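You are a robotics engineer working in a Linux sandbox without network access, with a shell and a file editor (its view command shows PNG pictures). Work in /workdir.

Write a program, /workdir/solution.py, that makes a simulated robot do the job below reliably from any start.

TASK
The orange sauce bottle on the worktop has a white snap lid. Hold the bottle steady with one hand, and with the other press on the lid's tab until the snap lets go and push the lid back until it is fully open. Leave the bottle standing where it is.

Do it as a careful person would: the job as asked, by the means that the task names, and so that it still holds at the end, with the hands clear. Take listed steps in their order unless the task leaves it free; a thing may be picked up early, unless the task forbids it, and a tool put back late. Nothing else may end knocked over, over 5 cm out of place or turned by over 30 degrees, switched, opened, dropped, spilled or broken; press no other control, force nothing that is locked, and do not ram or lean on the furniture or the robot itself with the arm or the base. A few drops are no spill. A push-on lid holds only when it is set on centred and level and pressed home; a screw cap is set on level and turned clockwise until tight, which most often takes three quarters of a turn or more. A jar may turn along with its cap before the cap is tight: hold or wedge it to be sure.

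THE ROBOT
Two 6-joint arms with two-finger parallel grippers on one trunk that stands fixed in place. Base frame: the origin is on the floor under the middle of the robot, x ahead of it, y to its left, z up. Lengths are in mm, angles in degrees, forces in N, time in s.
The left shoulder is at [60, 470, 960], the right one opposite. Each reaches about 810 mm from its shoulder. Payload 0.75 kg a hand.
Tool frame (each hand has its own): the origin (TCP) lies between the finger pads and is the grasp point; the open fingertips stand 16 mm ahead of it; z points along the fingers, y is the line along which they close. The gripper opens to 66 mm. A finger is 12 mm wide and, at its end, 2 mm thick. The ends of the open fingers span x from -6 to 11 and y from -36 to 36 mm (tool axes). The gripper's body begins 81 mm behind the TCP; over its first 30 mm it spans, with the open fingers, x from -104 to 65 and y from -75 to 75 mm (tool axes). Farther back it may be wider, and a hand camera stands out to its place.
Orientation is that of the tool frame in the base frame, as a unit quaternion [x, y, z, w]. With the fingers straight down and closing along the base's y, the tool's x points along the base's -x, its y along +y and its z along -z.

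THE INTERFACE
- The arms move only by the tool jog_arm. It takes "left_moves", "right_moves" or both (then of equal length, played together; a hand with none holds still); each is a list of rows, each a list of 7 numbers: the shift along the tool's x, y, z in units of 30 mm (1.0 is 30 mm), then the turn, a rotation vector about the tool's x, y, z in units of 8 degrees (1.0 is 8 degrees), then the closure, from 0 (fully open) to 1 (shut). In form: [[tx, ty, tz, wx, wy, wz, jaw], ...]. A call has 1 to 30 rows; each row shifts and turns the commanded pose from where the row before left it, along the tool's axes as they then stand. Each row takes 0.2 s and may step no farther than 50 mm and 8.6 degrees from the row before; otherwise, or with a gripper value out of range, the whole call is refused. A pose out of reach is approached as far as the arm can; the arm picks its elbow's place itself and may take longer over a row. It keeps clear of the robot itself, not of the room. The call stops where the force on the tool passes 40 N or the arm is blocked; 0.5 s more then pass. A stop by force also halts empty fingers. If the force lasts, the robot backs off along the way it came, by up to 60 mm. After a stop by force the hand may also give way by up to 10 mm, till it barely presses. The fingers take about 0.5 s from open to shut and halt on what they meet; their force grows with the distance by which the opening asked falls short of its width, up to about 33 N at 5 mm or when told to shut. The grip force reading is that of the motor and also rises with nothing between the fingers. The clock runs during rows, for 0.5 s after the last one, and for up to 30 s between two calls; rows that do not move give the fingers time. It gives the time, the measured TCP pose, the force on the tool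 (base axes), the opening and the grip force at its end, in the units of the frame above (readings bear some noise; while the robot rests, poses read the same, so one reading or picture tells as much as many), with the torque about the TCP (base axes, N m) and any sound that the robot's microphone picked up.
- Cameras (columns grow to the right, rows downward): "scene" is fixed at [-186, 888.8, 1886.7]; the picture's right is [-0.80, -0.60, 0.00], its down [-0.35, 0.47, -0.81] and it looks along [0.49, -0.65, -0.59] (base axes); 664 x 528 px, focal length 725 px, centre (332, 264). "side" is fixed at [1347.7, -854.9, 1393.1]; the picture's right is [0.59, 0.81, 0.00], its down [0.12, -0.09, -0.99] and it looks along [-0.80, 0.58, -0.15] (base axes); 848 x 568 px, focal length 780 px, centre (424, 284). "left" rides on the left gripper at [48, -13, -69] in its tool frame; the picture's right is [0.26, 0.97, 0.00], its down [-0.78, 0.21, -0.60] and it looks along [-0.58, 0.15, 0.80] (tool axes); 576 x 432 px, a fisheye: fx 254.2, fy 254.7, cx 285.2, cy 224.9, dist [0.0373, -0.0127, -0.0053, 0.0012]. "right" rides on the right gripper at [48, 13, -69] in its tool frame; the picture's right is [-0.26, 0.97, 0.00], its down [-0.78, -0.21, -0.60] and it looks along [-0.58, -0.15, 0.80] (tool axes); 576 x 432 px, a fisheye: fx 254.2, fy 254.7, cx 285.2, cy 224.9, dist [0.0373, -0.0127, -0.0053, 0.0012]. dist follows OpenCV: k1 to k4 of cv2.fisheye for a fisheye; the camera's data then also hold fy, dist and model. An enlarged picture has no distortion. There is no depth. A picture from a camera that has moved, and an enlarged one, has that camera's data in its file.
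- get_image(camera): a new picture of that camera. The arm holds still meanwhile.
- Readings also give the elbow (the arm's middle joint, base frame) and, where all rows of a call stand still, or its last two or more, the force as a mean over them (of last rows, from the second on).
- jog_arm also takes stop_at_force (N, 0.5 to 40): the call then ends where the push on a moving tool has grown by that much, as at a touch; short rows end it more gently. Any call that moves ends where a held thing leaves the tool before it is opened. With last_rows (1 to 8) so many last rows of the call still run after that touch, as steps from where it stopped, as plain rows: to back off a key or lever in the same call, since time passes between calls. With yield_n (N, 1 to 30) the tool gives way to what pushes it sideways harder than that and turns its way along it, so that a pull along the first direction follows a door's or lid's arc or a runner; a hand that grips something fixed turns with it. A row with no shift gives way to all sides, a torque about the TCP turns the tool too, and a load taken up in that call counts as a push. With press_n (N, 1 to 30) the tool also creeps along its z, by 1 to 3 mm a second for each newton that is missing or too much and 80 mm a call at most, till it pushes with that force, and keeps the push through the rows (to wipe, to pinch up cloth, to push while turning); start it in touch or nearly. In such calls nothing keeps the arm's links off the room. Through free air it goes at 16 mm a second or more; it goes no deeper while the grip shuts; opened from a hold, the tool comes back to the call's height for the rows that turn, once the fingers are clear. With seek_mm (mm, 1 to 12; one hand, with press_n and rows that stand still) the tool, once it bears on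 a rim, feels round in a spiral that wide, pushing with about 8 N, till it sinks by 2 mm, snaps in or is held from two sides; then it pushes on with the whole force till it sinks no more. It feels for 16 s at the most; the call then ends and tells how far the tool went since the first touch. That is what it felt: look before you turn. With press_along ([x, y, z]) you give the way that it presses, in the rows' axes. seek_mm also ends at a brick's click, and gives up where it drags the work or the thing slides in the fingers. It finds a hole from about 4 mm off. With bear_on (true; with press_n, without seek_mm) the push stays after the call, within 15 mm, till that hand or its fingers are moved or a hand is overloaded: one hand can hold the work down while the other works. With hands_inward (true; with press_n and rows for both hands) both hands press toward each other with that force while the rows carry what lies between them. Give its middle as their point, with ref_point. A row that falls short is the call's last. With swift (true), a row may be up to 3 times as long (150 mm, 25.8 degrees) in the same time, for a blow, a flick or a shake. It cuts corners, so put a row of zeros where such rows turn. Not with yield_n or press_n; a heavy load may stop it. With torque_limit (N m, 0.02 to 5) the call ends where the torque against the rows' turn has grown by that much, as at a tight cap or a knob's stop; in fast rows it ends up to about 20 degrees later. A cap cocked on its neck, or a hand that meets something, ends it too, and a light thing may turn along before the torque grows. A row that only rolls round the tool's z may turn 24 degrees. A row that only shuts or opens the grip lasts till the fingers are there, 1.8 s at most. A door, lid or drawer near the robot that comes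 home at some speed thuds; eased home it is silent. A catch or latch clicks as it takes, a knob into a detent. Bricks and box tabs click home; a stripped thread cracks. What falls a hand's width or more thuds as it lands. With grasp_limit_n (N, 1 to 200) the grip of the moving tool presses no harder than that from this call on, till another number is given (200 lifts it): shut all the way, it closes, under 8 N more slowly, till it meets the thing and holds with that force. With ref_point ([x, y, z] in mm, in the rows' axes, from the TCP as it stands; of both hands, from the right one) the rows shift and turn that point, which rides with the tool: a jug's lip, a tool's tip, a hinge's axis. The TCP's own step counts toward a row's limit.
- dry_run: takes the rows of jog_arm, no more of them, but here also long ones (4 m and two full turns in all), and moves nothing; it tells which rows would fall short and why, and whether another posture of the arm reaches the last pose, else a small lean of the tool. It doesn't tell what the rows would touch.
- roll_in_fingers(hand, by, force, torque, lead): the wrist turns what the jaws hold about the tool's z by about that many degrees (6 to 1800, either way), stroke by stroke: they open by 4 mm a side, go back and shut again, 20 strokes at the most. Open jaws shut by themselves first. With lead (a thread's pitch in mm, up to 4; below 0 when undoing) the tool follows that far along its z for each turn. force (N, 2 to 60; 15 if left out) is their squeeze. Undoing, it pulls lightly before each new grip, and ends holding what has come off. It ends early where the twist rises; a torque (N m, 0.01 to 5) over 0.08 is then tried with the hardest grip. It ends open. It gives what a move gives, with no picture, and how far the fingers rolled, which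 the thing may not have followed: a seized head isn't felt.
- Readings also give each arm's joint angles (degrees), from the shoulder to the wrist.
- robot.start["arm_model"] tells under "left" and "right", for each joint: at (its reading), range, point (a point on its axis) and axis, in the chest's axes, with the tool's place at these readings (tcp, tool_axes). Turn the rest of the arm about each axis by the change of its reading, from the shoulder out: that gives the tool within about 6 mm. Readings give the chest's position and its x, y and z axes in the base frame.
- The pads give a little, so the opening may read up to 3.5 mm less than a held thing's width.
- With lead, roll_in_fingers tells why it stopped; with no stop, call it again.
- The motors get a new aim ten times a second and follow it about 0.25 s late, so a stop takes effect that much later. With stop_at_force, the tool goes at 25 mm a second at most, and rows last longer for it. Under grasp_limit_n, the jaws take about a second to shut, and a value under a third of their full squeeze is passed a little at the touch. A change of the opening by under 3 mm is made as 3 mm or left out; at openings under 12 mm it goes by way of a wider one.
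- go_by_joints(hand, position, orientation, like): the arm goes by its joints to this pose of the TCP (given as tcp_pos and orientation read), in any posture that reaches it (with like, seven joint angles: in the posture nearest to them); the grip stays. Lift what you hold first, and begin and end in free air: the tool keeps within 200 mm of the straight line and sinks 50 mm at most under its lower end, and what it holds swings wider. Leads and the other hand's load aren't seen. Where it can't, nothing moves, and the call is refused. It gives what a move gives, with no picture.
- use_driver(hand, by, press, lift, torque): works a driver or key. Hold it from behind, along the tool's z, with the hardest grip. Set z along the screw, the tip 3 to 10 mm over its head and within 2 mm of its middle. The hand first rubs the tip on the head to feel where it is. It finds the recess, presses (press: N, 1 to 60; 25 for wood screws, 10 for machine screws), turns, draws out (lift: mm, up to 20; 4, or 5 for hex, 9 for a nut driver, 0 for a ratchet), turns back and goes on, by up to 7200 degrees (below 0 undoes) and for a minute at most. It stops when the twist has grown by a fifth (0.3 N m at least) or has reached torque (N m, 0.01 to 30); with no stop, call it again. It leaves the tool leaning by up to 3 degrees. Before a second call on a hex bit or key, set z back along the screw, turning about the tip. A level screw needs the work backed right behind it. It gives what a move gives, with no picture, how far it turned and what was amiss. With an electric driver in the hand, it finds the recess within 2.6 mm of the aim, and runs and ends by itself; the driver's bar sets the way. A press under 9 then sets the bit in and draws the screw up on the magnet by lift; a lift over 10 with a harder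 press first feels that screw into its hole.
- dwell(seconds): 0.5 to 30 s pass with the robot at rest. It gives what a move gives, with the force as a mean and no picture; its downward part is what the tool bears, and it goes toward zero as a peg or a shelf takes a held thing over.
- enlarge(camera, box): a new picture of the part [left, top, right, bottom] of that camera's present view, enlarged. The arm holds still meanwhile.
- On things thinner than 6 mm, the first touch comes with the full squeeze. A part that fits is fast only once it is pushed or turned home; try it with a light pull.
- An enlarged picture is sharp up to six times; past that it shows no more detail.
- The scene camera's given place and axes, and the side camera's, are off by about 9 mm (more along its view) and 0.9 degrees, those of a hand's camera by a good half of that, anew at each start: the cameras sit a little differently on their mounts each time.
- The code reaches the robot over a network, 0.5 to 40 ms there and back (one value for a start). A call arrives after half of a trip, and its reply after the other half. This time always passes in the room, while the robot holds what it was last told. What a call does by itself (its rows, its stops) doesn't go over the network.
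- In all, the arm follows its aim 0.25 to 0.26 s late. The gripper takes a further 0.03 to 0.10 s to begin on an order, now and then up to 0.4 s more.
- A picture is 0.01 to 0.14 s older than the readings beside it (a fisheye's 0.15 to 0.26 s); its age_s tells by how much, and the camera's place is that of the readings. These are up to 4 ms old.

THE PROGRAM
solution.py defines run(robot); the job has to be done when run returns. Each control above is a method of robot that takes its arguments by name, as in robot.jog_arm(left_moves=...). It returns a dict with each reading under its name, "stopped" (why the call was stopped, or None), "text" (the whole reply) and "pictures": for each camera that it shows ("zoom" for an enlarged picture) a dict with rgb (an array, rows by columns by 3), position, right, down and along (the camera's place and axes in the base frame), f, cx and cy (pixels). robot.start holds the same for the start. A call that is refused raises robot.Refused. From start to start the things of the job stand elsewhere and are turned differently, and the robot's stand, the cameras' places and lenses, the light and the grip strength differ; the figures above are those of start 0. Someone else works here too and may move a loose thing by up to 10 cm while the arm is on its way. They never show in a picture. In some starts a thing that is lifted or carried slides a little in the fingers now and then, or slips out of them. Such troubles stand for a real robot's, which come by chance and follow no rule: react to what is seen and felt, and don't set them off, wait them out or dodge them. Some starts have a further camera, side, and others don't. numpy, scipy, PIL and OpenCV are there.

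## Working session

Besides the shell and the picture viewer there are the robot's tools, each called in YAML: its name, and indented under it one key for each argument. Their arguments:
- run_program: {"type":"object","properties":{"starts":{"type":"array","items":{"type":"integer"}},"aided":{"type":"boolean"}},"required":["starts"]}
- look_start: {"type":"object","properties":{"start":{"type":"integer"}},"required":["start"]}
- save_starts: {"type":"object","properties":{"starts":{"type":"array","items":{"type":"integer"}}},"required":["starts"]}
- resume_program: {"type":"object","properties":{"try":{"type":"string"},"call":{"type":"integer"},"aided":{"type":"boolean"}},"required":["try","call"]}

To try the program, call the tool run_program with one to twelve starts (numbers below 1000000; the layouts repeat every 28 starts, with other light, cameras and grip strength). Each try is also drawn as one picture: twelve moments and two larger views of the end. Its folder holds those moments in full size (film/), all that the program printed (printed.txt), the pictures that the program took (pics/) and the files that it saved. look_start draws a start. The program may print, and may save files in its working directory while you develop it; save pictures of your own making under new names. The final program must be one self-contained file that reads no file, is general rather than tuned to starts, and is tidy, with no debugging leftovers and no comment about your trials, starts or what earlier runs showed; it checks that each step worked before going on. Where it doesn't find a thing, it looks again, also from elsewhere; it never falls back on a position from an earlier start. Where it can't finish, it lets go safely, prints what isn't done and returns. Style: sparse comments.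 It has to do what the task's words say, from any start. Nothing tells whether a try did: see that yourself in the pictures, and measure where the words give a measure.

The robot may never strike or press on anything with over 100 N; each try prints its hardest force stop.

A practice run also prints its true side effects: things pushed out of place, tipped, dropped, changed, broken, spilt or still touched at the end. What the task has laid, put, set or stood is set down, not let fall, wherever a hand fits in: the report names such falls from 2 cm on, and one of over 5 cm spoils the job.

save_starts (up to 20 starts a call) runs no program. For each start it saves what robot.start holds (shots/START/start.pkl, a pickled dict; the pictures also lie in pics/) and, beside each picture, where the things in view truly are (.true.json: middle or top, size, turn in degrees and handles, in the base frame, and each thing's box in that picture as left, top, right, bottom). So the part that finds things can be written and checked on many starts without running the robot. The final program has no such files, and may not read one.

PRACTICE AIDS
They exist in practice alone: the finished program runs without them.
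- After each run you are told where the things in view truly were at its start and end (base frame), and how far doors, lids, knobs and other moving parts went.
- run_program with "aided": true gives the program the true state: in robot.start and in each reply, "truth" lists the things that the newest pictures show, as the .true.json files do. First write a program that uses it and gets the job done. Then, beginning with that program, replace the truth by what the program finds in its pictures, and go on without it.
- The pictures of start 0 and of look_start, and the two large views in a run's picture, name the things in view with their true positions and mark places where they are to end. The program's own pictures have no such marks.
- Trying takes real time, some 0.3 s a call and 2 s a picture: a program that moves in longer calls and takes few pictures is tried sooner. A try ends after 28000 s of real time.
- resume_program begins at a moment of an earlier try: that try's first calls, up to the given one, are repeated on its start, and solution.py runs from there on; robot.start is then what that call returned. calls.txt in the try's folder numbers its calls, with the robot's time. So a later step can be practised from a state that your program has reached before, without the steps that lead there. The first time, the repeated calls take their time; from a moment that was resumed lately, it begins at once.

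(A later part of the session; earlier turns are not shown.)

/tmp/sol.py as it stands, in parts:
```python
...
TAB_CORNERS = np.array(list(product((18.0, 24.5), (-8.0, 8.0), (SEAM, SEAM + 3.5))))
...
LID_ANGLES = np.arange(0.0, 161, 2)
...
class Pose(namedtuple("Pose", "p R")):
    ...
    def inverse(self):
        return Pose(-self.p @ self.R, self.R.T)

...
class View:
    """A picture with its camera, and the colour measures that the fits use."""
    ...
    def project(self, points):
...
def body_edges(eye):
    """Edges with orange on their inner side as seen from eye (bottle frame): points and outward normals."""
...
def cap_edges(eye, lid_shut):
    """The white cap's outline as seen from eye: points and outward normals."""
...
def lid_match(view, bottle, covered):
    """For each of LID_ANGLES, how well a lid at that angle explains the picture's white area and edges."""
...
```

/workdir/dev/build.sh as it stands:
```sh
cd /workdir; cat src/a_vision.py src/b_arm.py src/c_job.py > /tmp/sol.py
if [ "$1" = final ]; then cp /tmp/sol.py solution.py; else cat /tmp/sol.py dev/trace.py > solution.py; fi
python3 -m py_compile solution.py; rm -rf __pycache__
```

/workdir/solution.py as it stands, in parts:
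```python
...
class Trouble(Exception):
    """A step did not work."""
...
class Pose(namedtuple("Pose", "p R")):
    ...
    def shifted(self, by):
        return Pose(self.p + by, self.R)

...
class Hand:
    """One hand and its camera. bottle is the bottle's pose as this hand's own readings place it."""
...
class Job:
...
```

```bash
cd /workdir && for s in 15 19 25; do echo "=== $s"; awk '/grip . tip.*gap 0.0/{f=1} f{print} /== lift_tab/{exit}' runs/018_start$s/trace.txt | grep jog | cut -c1-150; done; echo; for d in runs/018_start*; do echo $d $(grep -c click $d/trace.txt) maxtilt $(grep -o " t[0-9]* L" $d/trace.txt | sort -u | tr -d ' tL' | sort -n | tail -1); done
```

```text
=== 15
[ 33  33.3]   jog l tip [ 41.3   0.1 190.3] err [-0.7  0.2  0.8] F [-1.4  0.5  4.7] lag [-0.1 -0.3 -0.1] B[382, -120, 1012] y-136 t0 L-0.0
[ 35  34.5]   jog l tip [ 31.2  -0.8 187.2] err [ 3.2 -0.6 -2.5] F [-7.2 16.1 -0.7] lag [-0.1 -0.3 -0.8] B[382, -120, 1012] y-136 t0 L-0.0
[ 36  35.7]   jog l tip [ 27.8   0.2 190.6] err [-0.3  0.2  0.9] F [-8.1 16.8 -2.2] lag [-0.2 -0.4 -0.8] B[382, -120, 1012] y-136 t0 L-0.0
[ 38  36.9]   jog l tip [ 21.4  -0.5 188.1] err [ 0.4 -0.4 -1.4] F [-7.7 16.9 -2.1] lag [-0.1 -0.3 -0.8] B[382, -120, 1012] y-136 t0 L-0.0
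[ 40  38.0]   jog l tip [ 18.2  -1.3 191.1] err [-1.3 -0.1 -4.4] F [-4.8  6.7 -9.7] lag [ 0.1 -2.6 -0.8] B[383, -120, 1012] y-136 t0 L-0.0
[ 42  39.3]   jog l tip [ 19.2  -1.2 191.2] err [ 1.2  0.5 -7.3] F [ -3.7   5.4 -10.7] lag [-0.  -2.8 -1.1] B[383, -120, 1012] y-136 t0 L-0.0
[ 44  40.5]   jog l tip [ 18.9  -1.4 193.9] err [ 1.   0.4 -5.1] F [ -4.    3.  -12.4] lag [-0.1 -2.9 -1.1] B[383, -120, 1012] y-136 t0 L0.4
[ 46  41.7]   jog l tip [ 18.8  -1.  194.1] err [ 0.8  0.8 -7. ] F [ -3.9   5.9 -14.6] lag [-0.2 -3.  -1.1] B[383, -121, 1012] y-136 t0 L0.8
[ 48  42.9]   jog l tip [ 19.9  -1.8 212. ] err [ 1.8 -0.1 10.3] F [-1.1  0.6 -9.4] lag [-0.3 -2.2 -0.8] B[382, -120, 1012] y-136 t0 L25.4
[ 49  44.2]   jog l tip [ 16.7   0.1 217.6] err [1.7 0.1 0.4] F [-0.3  0.5 -7.8] lag [ 0.1 -2.2 -0.8] B[382, -120, 1012] y-136 t0 L33.5
[ 50  45.4]   jog l tip [  9.8  -1.4 225.8] err [ 1.6 -1.2  2.5] F [-9.  16.5 -2.3] lag [-0.2 -0.3 -0.8] B[382, -120, 1012] y-136 t0 L48.5
[ 51  46.5]   jog l tip [  0.    0.9 226.3] err [-0.5  1.  -0.4] F [-8.8 16.7 -2.2] lag [-0.2 -0.3 -0.8] B[382, -120, 1012] y-136 t0 L61.4
=== 19
[ 28  30.8]   jog r tip [ 40.5  -1.4 191.5] err [-1.5 -0.6  2. ] F [1.6 1.4 6.1] lag [ 0.1 -0.3 -0.1] B[525, 62, 1012] y-46 t0 L-0.0
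[ 30  32.2]   jog r tip [ 27.5  -1.8 191.4] err [-0.6 -1.1  1.6] F [-12.  -13.7  -1.2] lag [ 0.1 -0.3 -0.8] B[525, 62, 1012] y-46 t0 L-0.0
[ 32  33.5]   jog r tip [ 18.7  -2.2 189.8] err [-2.3 -1.5  0.2] F [-12.8 -13.4   0.2] lag [-0.3 -0.3 -0.8] B[525, 62, 1012] y-46 t0 L-0.0
[ 33  34.6]   jog r tip [ 19.5  -1.1 186.5] err [-1.4 -0.4 -3. ] F [12.4 13.5 -1.8] lag [-0.3 -2.6 -0.1] B[525, 62, 1012] y-46 t0 L-0.0
[ 34  35.8]   jog r tip [ 20.6  -0.5 186.5] err [-0.4  0.3 -3. ] F [13.5 14.9 -4.1] lag [-0.2 -2.8  0. ] B[525, 62, 1012] y-46 t0 L-0.0
[ 36  37.0]   jog r tip [ 20.3  -2.3 190.8] err [-0.7 -1.5  1.2] F [ 1.4  0.  -7.8] lag [-0.  -2.9 -0.8] B[525, 62, 1012] y-46 t0 L-0.0
[ 38  38.2]   jog r tip [ 20.9  -2.6 197.9] err [ 0.1 -2.1  2.7] F [ 1.1 -0.8 -9.5] lag [-0.3 -2.7 -0.8] B[525, 62, 1012] y-46 t0 L0.1
[ 39  39.4]   jog r tip [ 20.   -2.4 198.3] err [-0.5  0.1 -5.4] F [  0.5  -1.6 -10.8] lag [-0.3 -3.  -1. ] B[525, 62, 1012] y-46 t0 L0.4
[ 40  40.5]   jog r tip [ 18.8  -2.4 204.9] err [-1.3  0.1  0.5] F [ 1.6  0.9 -7.9] lag [-0.2 -3.  -0.8] B[525, 62, 1012] y-46 t0 L9.1
[ 41  41.6]   jog r tip [ 15.6  -2.2 223.3] err [ 0.5 -0.6  5.9] F [ 1.8  0.  -8. ] lag [-0.3 -2.2 -0.8] B[525, 62, 1012] y-46 t0 L25.1
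[ 42  42.8]   jog r tip [ 15.9  -2.4 220.9] err [ 0.8 -0.8  3.6] F [1.2 1.7 2.1] lag [-0.3 -0.1  0.1] B[525, 62, 1012] y-46 t0 L25.2
[ 43  44.1]   jog r tip [ 10.6  -2.7 229.2] err [ 2.4 -1.   5.8] F [-14.2 -13.3   0.6] lag [-0.3 -0.3 -0.8] B[525, 62, 1012] y-46 t0 L37.1
[ 44  45.2]   jog r tip [  7.9  -1.8 221. ] err [-0.2 -0.2 -2. ] F [-10.7 -11.    0.4] lag [-0.3 -0.3 -0.9] B[525, 62, 1012] y-46 t0 L38.7
[ 45  46.3]   jog r tip [ -0.1  -1.5 224.5] err [-0.7  0.  -2.2] F [-15.5 -12.1   0.2] lag [-0.3 -0.3 -0.8] B[525, 62, 1012] y-46 t0 L45.5
=== 25
[ 27  28.9]   jog l tip [ 43.2   0.6 191.1] err [1.2 0.1 1.6] F [-1.6  1.6  4.8] lag [ 0.1 -0.3 -0.1] B[463, -84, 1012] y-147 t1 L-0.0
[ 29  30.4]   jog l tip [ 28.5   1.6 190.3] err [0.4 1.  0.6] F [-10.2  13.1  -1.8] lag [ 0.2 -0.3 -0.8] B[463, -84, 1012] y-147 t1 L-0.0
[ 31  31.6]   jog l tip [ 22.9   0.8 188.3] err [ 1.8  0.2 -1.4] F [-11.   12.8  -0.8] lag [ 0.2 -0.3 -0.8] B[463, -84, 1012] y-147 t1 L-0.0
[ 32  32.7]   jog l tip [ 20.7   0.6 189.2] err [-0.4  0.1 -0.5] F [-10.4  13.1   0. ] lag [ 0.2 -0.6 -0.8] B[463, -84, 1012] y-147 t1 L-0.0
[ 34  33.9]   jog l tip [ 20.8  -0.9 185. ] err [-0.1 -1.2 -4.5] F [ 11.2 -11.9  -3.5] lag [-0.2 -2.5 -0.1] B[463, -84, 1012] y-147 t1 L-0.0
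[ 35  35.0]   jog l tip [ 20.8  -0.8 185.2] err [-0.1 -1.2 -4.2] F [ 0.4 -0.1 -7.4] lag [-0.1 -2.6 -1. ] B[463, -84, 1012] y-147 t1 L-0.0
[ 36  36.1]   jog l tip [ 20.    0.8 190.1] err [-1.   0.2  0.6] F [-0.3 -1.  -7.1] lag [ 0.2 -2.8 -0.8] B[463, -84, 1012] y-147 t1 L-0.0
[ 38  37.3]   jog l tip [ 22.3   0.4 186.7] err [ 1.2 -0.2 -2.9] F [ 12.4 -15.5  -2.3] lag [ 0.1 -2.9 -0.1] B[463, -84, 1012] y-147 t1 L-0.0
[ 39  38.5]   jog l tip [ 22.5  -2.1 188.7] err [ 1.5 -2.6 -0.9] F [ 2.2  0.4 -8.2] lag [ 0.2 -2.8 -1.1] B[463, -84, 1012] y-147 t1 L-0.0
[ 40  39.6]   jog l tip [ 20.8  -0.  191.9] err [-0.2 -0.4  2.3] F [-4.8  5.6 -4.7] lag [ 0.1 -1.6 -0.8] B[463, -84, 1012] y-147 t1 L-0.0
[ 42  40.8]   jog l tip [ 20.5   0.9 192.7] err [ 0.8  0.5 -6.6] F [ 0.9 -0.2 -8.8] lag [ 0.1 -2.6 -1.1] B[463, -84, 1012] y-147 t1 L-0.0
[ 44  42.0]   jog l tip [ 19.3   0.1 194.3] err [ 0.1 -0.7 -4.9] F [ -3.1   4.1 -11. ] lag [ 0.2 -2.8 -1.1] B[464, -84, 1012] y-147 t1 L0.5
[ 46  43.2]   jog l tip [ 19.1   0.2 194.8] err [ 0.9 -0.4 -6.8] F [  0.    2.  -12.8] lag [ 0.2 -3.  -1.1] B[464, -85, 1012] y-147 t1 L0.6
[ 48  44.4]   jog l tip [ 18.7  -0.4 195.4] err [ 0.5 -0.9 -6.2] F [ -0.5   3.6 -13.8] lag [ 0.2 -3.  -1.1] B[464, -85, 1012] y-147 t0 L1.7
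[ 50  45.6]   jog l tip [ 21.2   0.5 216.4] err [ 2.9  0.6 13.9] F [ 2.9  0.  -8.3] lag [ 0.2 -2.2 -0.8] B[464, -85, 1012] y-147 t1 L24.0
[ 51  46.7]   jog l tip [ 25.9  -1.4 214.6] err [-0.3 -1.9 -1.7] F [ 12.9 -15.8  -1.1] lag [ 0.1 -2.2 -0.1] B[464, -84, 1012] y-147 t1 L24.0
[ 52  47.8]   jog l tip [ 23.7   0.1 214.9] err [ 1.1 -0.5  6.5] F [-11.7  11.7  -1.4] lag [ 0.2  0.2 -0.8] B[464, -84, 1012] y-147 t1 L24.0
[ 53  48.9]   jog l tip [ 23.1  -0.5 207.8] err [ 0.6 -1.  -0.5] F [ 2.  -1.5  5.1] lag [ 0.2  0.3 -0.2] B[464, -84, 1012] y-147 t1 L24.0
[ 54  50.1]   jog l tip [ 15.6   1.5 215.1] err [ 0.6  0.4 -2.1] F [-10.2  11.6  -2.4] lag [ 0.2  0.3 -0.8] B[464, -84, 1012] y-147 t1 L31.6
[ 55  51.2]   jog l tip [  8.5   1.2 224.2] err [0.4 0.1 1. ] F [-12.2  14.2  -2.6] lag [ 0.2 -0.3 -0.8] B[464, -84, 1012] y-147 t1 L48.3
[ 56  52.3]   jog l tip [  1.    1.1 227.1] err [ 0.4 -0.1  0.4] F [-11.2  13.6  -2. ] lag [ 0.2 -0.3 -0.8] B[464, -84, 1012] y-147 t1 L61.8

runs/018_start15 0 maxtilt 0
runs/018_start19 0 maxtilt 1
runs/018_start20 0 maxtilt 1
runs/018_start24 0 maxtilt 2
runs/018_start25 0 maxtilt 1
runs/018_start27 0 maxtilt 1
runs/018_start29 0 maxtilt 1
runs/018_start37 0 maxtilt 1
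```

```bash
cd /workdir && grep take_position runs/018_start19/trace.txt | cut -c1-150; cat > dev/faults.py <<'EOF'

_FIRED = []
def _fault(robot):
    b = [x for x in robot.start['truth'] if x['name'] == 'burger sauce bottle'][0]['centre']
    return {402: 'shift', 523: 'half', 478: 'blind', 428: 'tab', 496: 'shift2', 487: 'final', 510: 'smallshift', 567: 'blind'}.get(int(round(b[0])))
_run2 = run
def run(robot):
    fault = _fault(robot); print('FAULT', fault)
    def once():
        if _FIRED: return False
        _FIRED.append(1); return True
    if fault in ('shift', 'shift2', 'smallshift'):
        f = Job.take_hold
        def g(self, *a):
            if once():
                for h in self.hands: h.bottle = h.bottle.shifted({'shift': np.array([60., 70, 0]), 'shift2': np.array([-30., -85, 0]), 'smallshift': np.array([22., 12, 0])}[fault])
            return f(self, *a)
        Job.take_hold = g
    if fault == 'half':
        f = Job.fold_lid
        def g(self):
            if once(): raise Trouble('injected')
            return f(self)
        Job.fold_lid = g
    if fault == 'final':
        f = Job.attempt
        def g(self):
            f(self)
            if once(): raise Trouble('injected')
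        Job.attempt = g
    if fault == 'tab':
        f = Hand.nudge
        def g(self, s):
            f(self, s)
            if self.force[2] < -10 and once(): raise Trouble('injected')
        Hand.nudge = g
    if fault == 'blind':
        global likely_places
        lp = likely_places
        likely_places = lambda v, *a: lp(v, *a) if v.data.get('model') == 'fisheye' else []
    _run2(robot)
EOF
sh dev/build.sh; cat dev/faults.py >> solution.py
```

```text
[  9  10.8] == take_position right psi 21 hold 84 mounts [-1.  -0.6  4.5]0.80 [-0.8  2.6  0.5]0.89 B[524, 63, 1012] y-46 t0 L-0.0
```

run_program:
  starts: [3,5,6,7,8,10,12,14]
  aided: true

```text
start 3: the program ran to its end; ended at 112 s after 101 calls; force stops 0; side effects: none; picture: runs/019_start3/film.png
truly, at the start (base frame, mm): burger sauce bottle middle [402.0, 21.0, 1012.0], turned -48.0 degrees; burger sauce bottle flip lid middle [402.0, 21.0, 1114.0], turned to -0.0 degrees (shut 0.0, open 150.0)
truly, at the end (base frame, mm): burger sauce bottle middle [404.0, 19.0, 1012.0], turned -48.0 degrees; burger sauce bottle flip lid middle [433.0, 46.0, 1118.0], turned to 150.0 degrees (shut 0.0, open 150.0)
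truly, parts that move: burger sauce bottle flip lid turns from 0 (shut) to 150 (open) degrees: -0 at the start, -0 to 150 on the way, 150 at the end
FAULT shift
right psi 4 hold 67; Attempt given up: the left hand lost sight of the bottle.
right psi -0 hold 67; 2/-0.0 60/59.6 152/150.0 150/150.0 The bottle stands and its lid is fully open (seen at 150 degrees).

start 5: the program ran to its end; ended at 134 s after 119 calls; force stops 0; side effects: none; picture: runs/019_start5/film.png
truly, at the start (base frame, mm): burger sauce bottle middle [523.0, -21.0, 1012.0], turned -95.0 degrees; burger sauce bottle flip lid middle [523.0, -21.0, 1114.0], turned to -0.0 degrees (shut 0.0, open 150.0)
truly, at the end (base frame, mm): burger sauce bottle middle [525.0, -20.0, 1012.0], turned -95.0 degrees; burger sauce bottle flip lid middle [564.0, -24.0, 1118.0], turned to 150.0 degrees (shut 0.0, open 150.0)
truly, parts that move: burger sauce bottle flip lid turns from 0 (shut) to 150 (open) degrees: -0 at the start, -0 to 150 on the way, 150 at the end; casserole drawer slides from 0 (shut) to 456 (open) mm: 0 at the start, 0 to 0 on the way, 0 at the end
FAULT half
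left psi -21 hold -93; 2/-0.0 52/52.5 Attempt given up: injected.
left psi -21 hold -87; 52/52.4 148/150.0 152/150.0 The bottle stands and its lid is fully open (seen at 152 degrees).

start 6: the program ran to its end; ended at 100 s after 88 calls; force stops 0; side effects: none; picture: runs/019_start6/film.png
truly, at the start (base frame, mm): burger sauce bottle middle [478.0, -100.0, 1012.0], turned 18.0 degrees; burger sauce bottle flip lid middle [478.0, -100.0, 1114.0], turned to -0.0 degrees (shut 0.0, open 150.0)
truly, at the end (base frame, mm): burger sauce bottle middle [478.0, -99.0, 1012.0], turned 17.0 degrees; burger sauce bottle flip lid middle [467.0, -61.0, 1118.0], turned to 150.0 degrees (shut 0.0, open 150.0)
truly, parts that move: burger sauce bottle flip lid turns from 0 (shut) to 150 (open) degrees: -0 at the start, -0 to 150 on the way, 150 at the end; casserole drawer slides from 0 (shut) to 456 (open) mm: 0 at the start, 0 to 0 on the way, 0 at the end
FAULT blind
right psi -27 hold 33; 0/-0.0 56/56.0 148/150.0 150/150.0 The bottle stands and its lid is fully open (seen at 150 degrees).

start 7: the program ran to its end; ended at 140 s after 131 calls; force stops 0; side effects: none; picture: runs/019_start7/film.png
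truly, at the start (base frame, mm): burger sauce bottle middle [428.0, -19.0, 1012.0], turned 9.0 degrees; burger sauce bottle flip lid middle [428.0, -19.0, 1114.0], turned to -0.0 degrees (shut 0.0, open 150.0)
truly, at the end (base frame, mm): burger sauce bottle middle [429.0, -21.0, 1012.0], turned 8.0 degrees; burger sauce bottle flip lid middle [423.0, 18.0, 1118.0], turned to 150.0 degrees (shut 0.0, open 150.0)
truly, parts that move: burger sauce bottle flip lid turns from 0 (shut) to 150 (open) degrees: -0 at the start, -0 to 150 on the way, 150 at the end
FAULT tab
right psi -20 hold 42; 0/-0.0 Attempt given up: injected.
right psi -21 hold 43; 0/-0.0 60/60.4 150/150.0 150/150.0 The bottle stands and its lid is fully open (seen at 150 degrees).

start 8: the program ran to its end; ended at 114 s after 106 calls; force stops 0; side effects: none; picture: runs/019_start8/film.png
truly, at the start (base frame, mm): burger sauce bottle middle [496.0, -48.0, 1012.0], turned 124.0 degrees; burger sauce bottle flip lid middle [496.0, -48.0, 1114.0], turned to -0.0 degrees (shut 0.0, open 150.0)
truly, at the end (base frame, mm): burger sauce bottle middle [496.0, -46.0, 1012.0], turned 124.0 degrees; burger sauce bottle flip lid middle [463.0, -69.0, 1118.0], turned to 150.0 degrees (shut 0.0, open 150.0)
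truly, parts that move: burger sauce bottle flip lid turns from 0 (shut) to 150 (open) degrees: -0 at the start, -0 to 150 on the way, 150 at the end; casserole drawer slides from 0 (shut) to 456 (open) mm: 0 at the start, 0 to 0 on the way, 0 at the end
FAULT shift2
left psi 58 hold 28; Attempt given up: the right hand lost sight of the bottle.
left psi 58 hold 28; 0/-0.0 62/62.8 148/150.0 146/150.0 The bottle stands and its lid is fully open (seen at 146 degrees).

start 10: the program ran to its end; ended at 130 s after 123 calls; force stops 0; side effects: none; picture: runs/019_start10/film.png
truly, at the start (base frame, mm): burger sauce bottle middle [487.0, -56.0, 1012.0], turned 53.0 degrees; burger sauce bottle flip lid middle [487.0, -56.0, 1114.0], turned to -0.0 degrees (shut 0.0, open 150.0)
truly, at the end (base frame, mm): burger sauce bottle middle [487.0, -57.0, 1012.0], turned 53.0 degrees; burger sauce bottle flip lid middle [456.0, -33.0, 1118.0], turned to 150.0 degrees (shut 0.0, open 150.0)
truly, parts that move: burger sauce bottle flip lid turns from 0 (shut) to 150 (open) degrees: -0 at the start, -0 to 150 on the way, 150 at the end
FAULT final
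right psi -38 hold -32; 0/-0.0 52/53.1 148/150.0 148/150.0 Attempt given up: injected.
right psi -42 hold -31; 148/150.0 148/150.0 The bottle stands and its lid is fully open (seen at 148 degrees).

start 12: the program ran to its end; ended at 108 s after 97 calls; force stops 0; side effects: none; picture: runs/019_start12/film.png
truly, at the start (base frame, mm): burger sauce bottle middle [510.0, -34.0, 1012.0], turned 117.0 degrees; burger sauce bottle flip lid middle [510.0, -34.0, 1114.0], turned to -0.0 degrees (shut 0.0, open 150.0)
truly, at the end (base frame, mm): burger sauce bottle middle [511.0, -33.0, 1012.0], turned 117.0 degrees; burger sauce bottle flip lid middle [476.0, -51.0, 1118.0], turned to 150.0 degrees (shut 0.0, open 150.0)
truly, parts that move: burger sauce bottle flip lid turns from 0 (shut) to 150 (open) degrees: -0 at the start, -0 to 150 on the way, 150 at the end; casserole drawer slides from 0 (shut) to 456 (open) mm: 0 at the start, 0 to 0 on the way, 0 at the end
FAULT smallshift
left psi 69 hold 33; Attempt given up: the right hand lost sight of the bottle.
left psi 68 hold 33; 0/-0.0 62/62.3 148/150.0 148/150.0 The bottle stands and its lid is fully open (seen at 148 degrees).

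start 14: the program ran to its end; ended at 98 s after 94 calls; force stops 0; side effects: none; picture: runs/019_start14/film.png
truly, at the start (base frame, mm): burger sauce bottle middle [567.0, 46.0, 1012.0], turned -11.0 degrees; burger sauce bottle flip lid middle [567.0, 46.0, 1114.0], turned to -0.0 degrees (shut 0.0, open 150.0)
truly, at the end (base frame, mm): burger sauce bottle middle [568.0, 46.0, 1012.0], turned -12.0 degrees; burger sauce bottle flip lid middle [576.0, 84.0, 1118.0], turned to 150.0 degrees (shut 0.0, open 150.0)
truly, parts that move: burger sauce bottle flip lid turns from 0 (shut) to 150 (open) degrees: -0 at the start, -0 to 150 on the way, 150 at the end
FAULT blind
right psi -17 hold 44; 2/-0.0 56/55.9 150/150.0 150/150.0 The bottle stands and its lid is fully open (seen at 150 degrees).
```

```bash
cd /workdir && sh dev/build.sh; cat > dev/t11.py <<'EOF'
import sys, glob, pickle, json
sys.path.insert(0,'/tmp')
from sol import *
from PIL import Image, ImageDraw
d=sys.argv[1]; ns=[int(a) for a in sys.argv[2:]]
L=pickle.load(open(d+'/log.pkl','rb'))
tiles=[]
for e in L:
    if e['tag']=='track' and e['n'] in ns:
        v=View(e['pic'],Pose(*e['cam'])); b=Pose(*e['pose'])
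        rgb=(255*(e['pic']['rgb']/255.)**0.6).astype(np.uint8)
        im=Image.fromarray(rgb); dr=ImageDraw.Draw(im)
        eye=b.inverse()(v.position)
        for pts in (body_edges(eye)[0],cap_edges(eye,e['lid_shut'])[0],TAB_CORNERS):
            for p in v.project(b(pts)): dr.ellipse([p[0]-1.2,p[1]-1.2,p[0]+1.2,p[1]+1.2],fill=(0,0,255))
        m=e['covered'].astype(np.uint8); k=2*int(1.5*v.data['f']/95)+1
        m=cv2.erode(m,np.ones((k,k),np.uint8)); edge=m-cv2.erode(m,np.ones((3,3),np.uint8))
        a=np.array(im); a[edge>0]=(0,255,0); tiles.append(a)
Image.fromarray(np.hstack(tiles)).save('/tmp/m.png')
EOF
python3 dev/t11.py runs/018_start19 25 29 37; grep -n "track" runs/018_start19/trace.txt | cut -c1-120 | head -20
```

```text
9:[ 11  13.8]  track q 0.72 0.77 moved [-0.3 -3.1  2.7] turn [-1.  -0.1 -0.8]
11:[ 13  15.7]  track q 0.72 1.00 moved [-0.1  2.  -1.1] turn [ 0.   0.2 -0.3]
13:[ 15  17.3]  track q 0.73 0.88 moved [-1.   0.2  0.3] turn [ 0.3 -0.   0.1]
16:[ 18  20.1]  track q 0.84 0.66 moved [-1.2  0.6 -0.4] turn [ 0.1  0.2 -0.1]
19:[ 21  23.8]  track q 0.80 0.84 moved [-0.5  2.4  0.5] turn [0.6 0.3 0.2]
21:[ 22  23.8]  track q 0.78 1.00 moved [0.3 3.4 0.6] turn [0.7 0.6 0. ]
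25:[ 25  27.0]  track q 0.82 1.00 moved [ 1.3 -2.1  0.3] turn [-0.1 -0.5  0.1]
30:[ 29  30.8]  track q 0.70 1.00 moved [ 0.3 -4.9 -4. ] turn [-0.7  0.1  0.3]
32:[ 31  32.2]  track q 0.65 1.00 moved [ 0.1 -0.3  0.6] turn [-0.2 -0.1  0.2]
36:[ 35  35.8]  track q 0.65 1.00 moved [-0.2  0.3  0.3] turn [-0.1 -0.   0.2]
38:[ 37  37.0]  track q 0.55 1.00 moved [ 0.1 -0.2  0.4] turn [-0.  -0.1  0.1]
51:[ 49  51.5]  track q 0.73 1.00 moved [-1.3  3.9  3.4] turn [ 0.6 -0.2 -0.9]
72:[ 68  75.0]  track q 0.79 1.00 moved [0.4 0.  0.2] turn [-0.  0. -0.]
86:[ 80  89.3]  track q 0.84 0.98 moved [-0.3 -0.8  1.8] turn [ 0.2 -0.3 -0.2]
```

View /tmp/m.png

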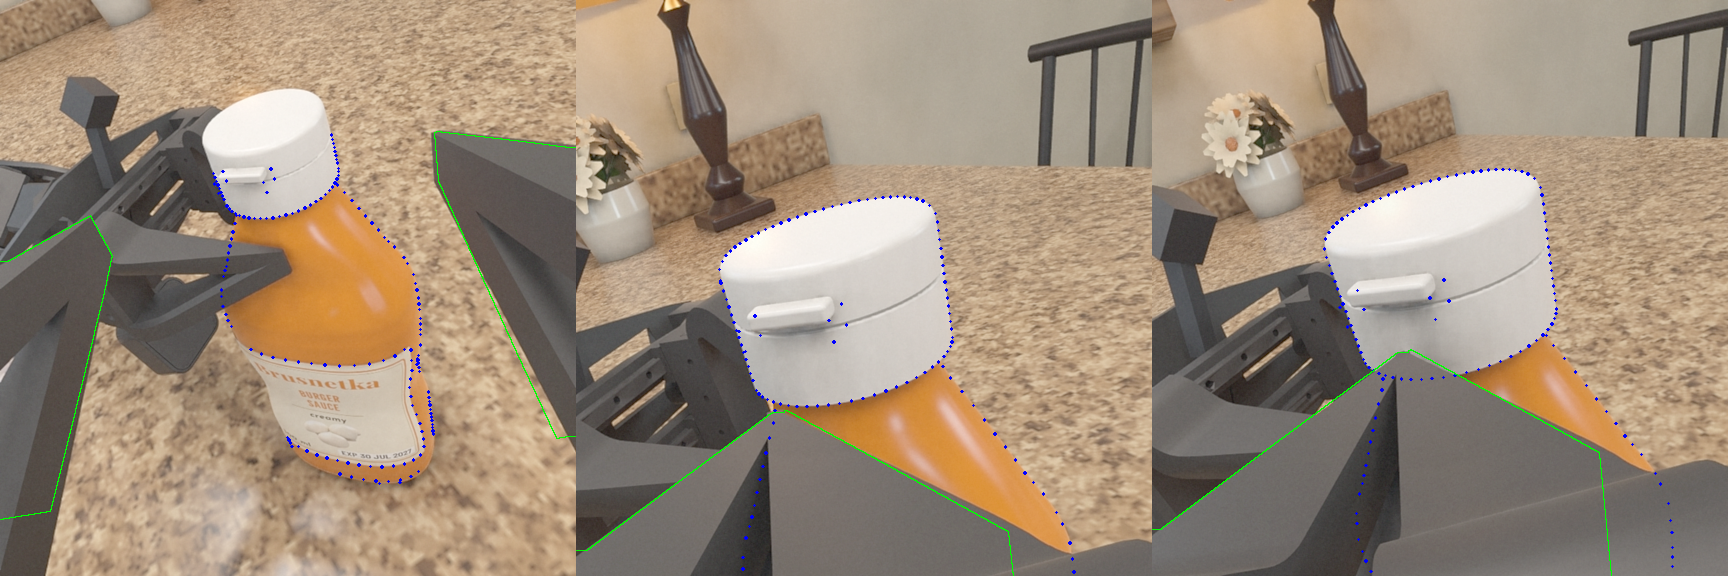

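```bash
cd /workdir && cat > dev/t12.py <<'EOF'
import sys, glob, pickle
sys.path.insert(0,'/tmp')
from sol import *
from multiprocessing import Pool
np.set_printoptions(precision=2, suppress=True, linewidth=220)
def one(f):
    out=[]
    for e in pickle.load(open(f,'rb')):
        if e['tag']=='lid' and e['lid'] is not None:
            v=View(e['pic'],Pose(*e['cam'])); b=Pose(*e['pose']); c=e['covered'].astype(np.float32)
            tot=lid_match(v,b,c); v.white=0*v.white+0.5; edge=lid_match(v,b,c)
            out.append((f[5:-8],e['lid'],edge,tot-edge))
    return out
if __name__=='__main__':
    R=sum(Pool(4).map(one,sorted(glob.glob('runs/01[5-9]_*/log.pkl'))),[])
    pickle.dump(R,open('/tmp/lids.pkl','wb')); print(len(R))
    T=np.array([r[1] for r in R]); E=np.array([r[2] for r in R]); W=np.array([r[3] for r in R])
    for k in (0,0.3,0.5,1):
        S=E+k*W; err=LID_ANGLES[S.argmax(1)]-T
        near=np.abs(LID_ANGLES-T[:,None])<7; far=np.abs(LID_ANGLES-T[:,None])>=14
        mg=np.where(near,S,-9).max(1)-np.where(far,S,-9).max(1)
        for name,s in (('shut',T<20),('mid',(T>=20)&(T<120)),('open',T>=120)):
            print(k,name,s.sum(),'err',err[s].min().round(),err[s].max().round(),'margin min',np.sort(mg[s])[:3],'peak min',np.sort(S.max(1)[s])[:3])
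    print('edge score of open hypotheses when not open',np.sort(E[T<120][:,LID_ANGLES>140].max(1))[-5:])
    print('region score of open hypotheses when not open',np.sort(W[T<120][:,LID_ANGLES>140].max(1))[-5:])
EOF
nproc; python3 dev/t12.py
```

```text
2
172
0 shut 49 err 0.0 4.0 margin min [0.13 0.23 0.26] peak min [0.24 0.28 0.38]
0 mid 41 err -2.0 1.0 margin min [0.01 0.03 0.04] peak min [0.3  0.4  0.41]
0 open 82 err -4.0 4.0 margin min [0.2  0.21 0.22] peak min [0.48 0.5  0.5 ]
0.3 shut 49 err 0.0 4.0 margin min [0.15 0.24 0.26] peak min [0.28 0.33 0.44]
0.3 mid 41 err -2.0 1.0 margin min [0.04 0.05 0.07] peak min [0.39 0.42 0.44]
0.3 open 82 err -4.0 4.0 margin min [0.23 0.24 0.24] peak min [0.6  0.61 0.64]
0.5 shut 49 err 0.0 4.0 margin min [0.15 0.24 0.26] peak min [0.32 0.36 0.47]
0.5 mid 41 err -2.0 1.0 margin min [0.07 0.07 0.09] peak min [0.41 0.41 0.42]
0.5 open 82 err -4.0 4.0 margin min [0.22 0.26 0.26] peak min [0.68 0.69 0.72]
1 shut 49 err 0.0 4.0 margin min [0.17 0.24 0.27] peak min [0.4  0.45 0.56]
1 mid 41 err -1.0 1.0 margin min [0.1  0.12 0.14] peak min [0.32 0.32 0.34]
1 open 82 err -4.0 2.0 margin min [0.21 0.24 0.28] peak min [0.87 0.88 0.91]
edge score of open hypotheses when not open [0.2  0.2  0.22 0.23 0.24]
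region score of open hypotheses when not open [0.38 0.4  0.42 0.42 0.44]
```

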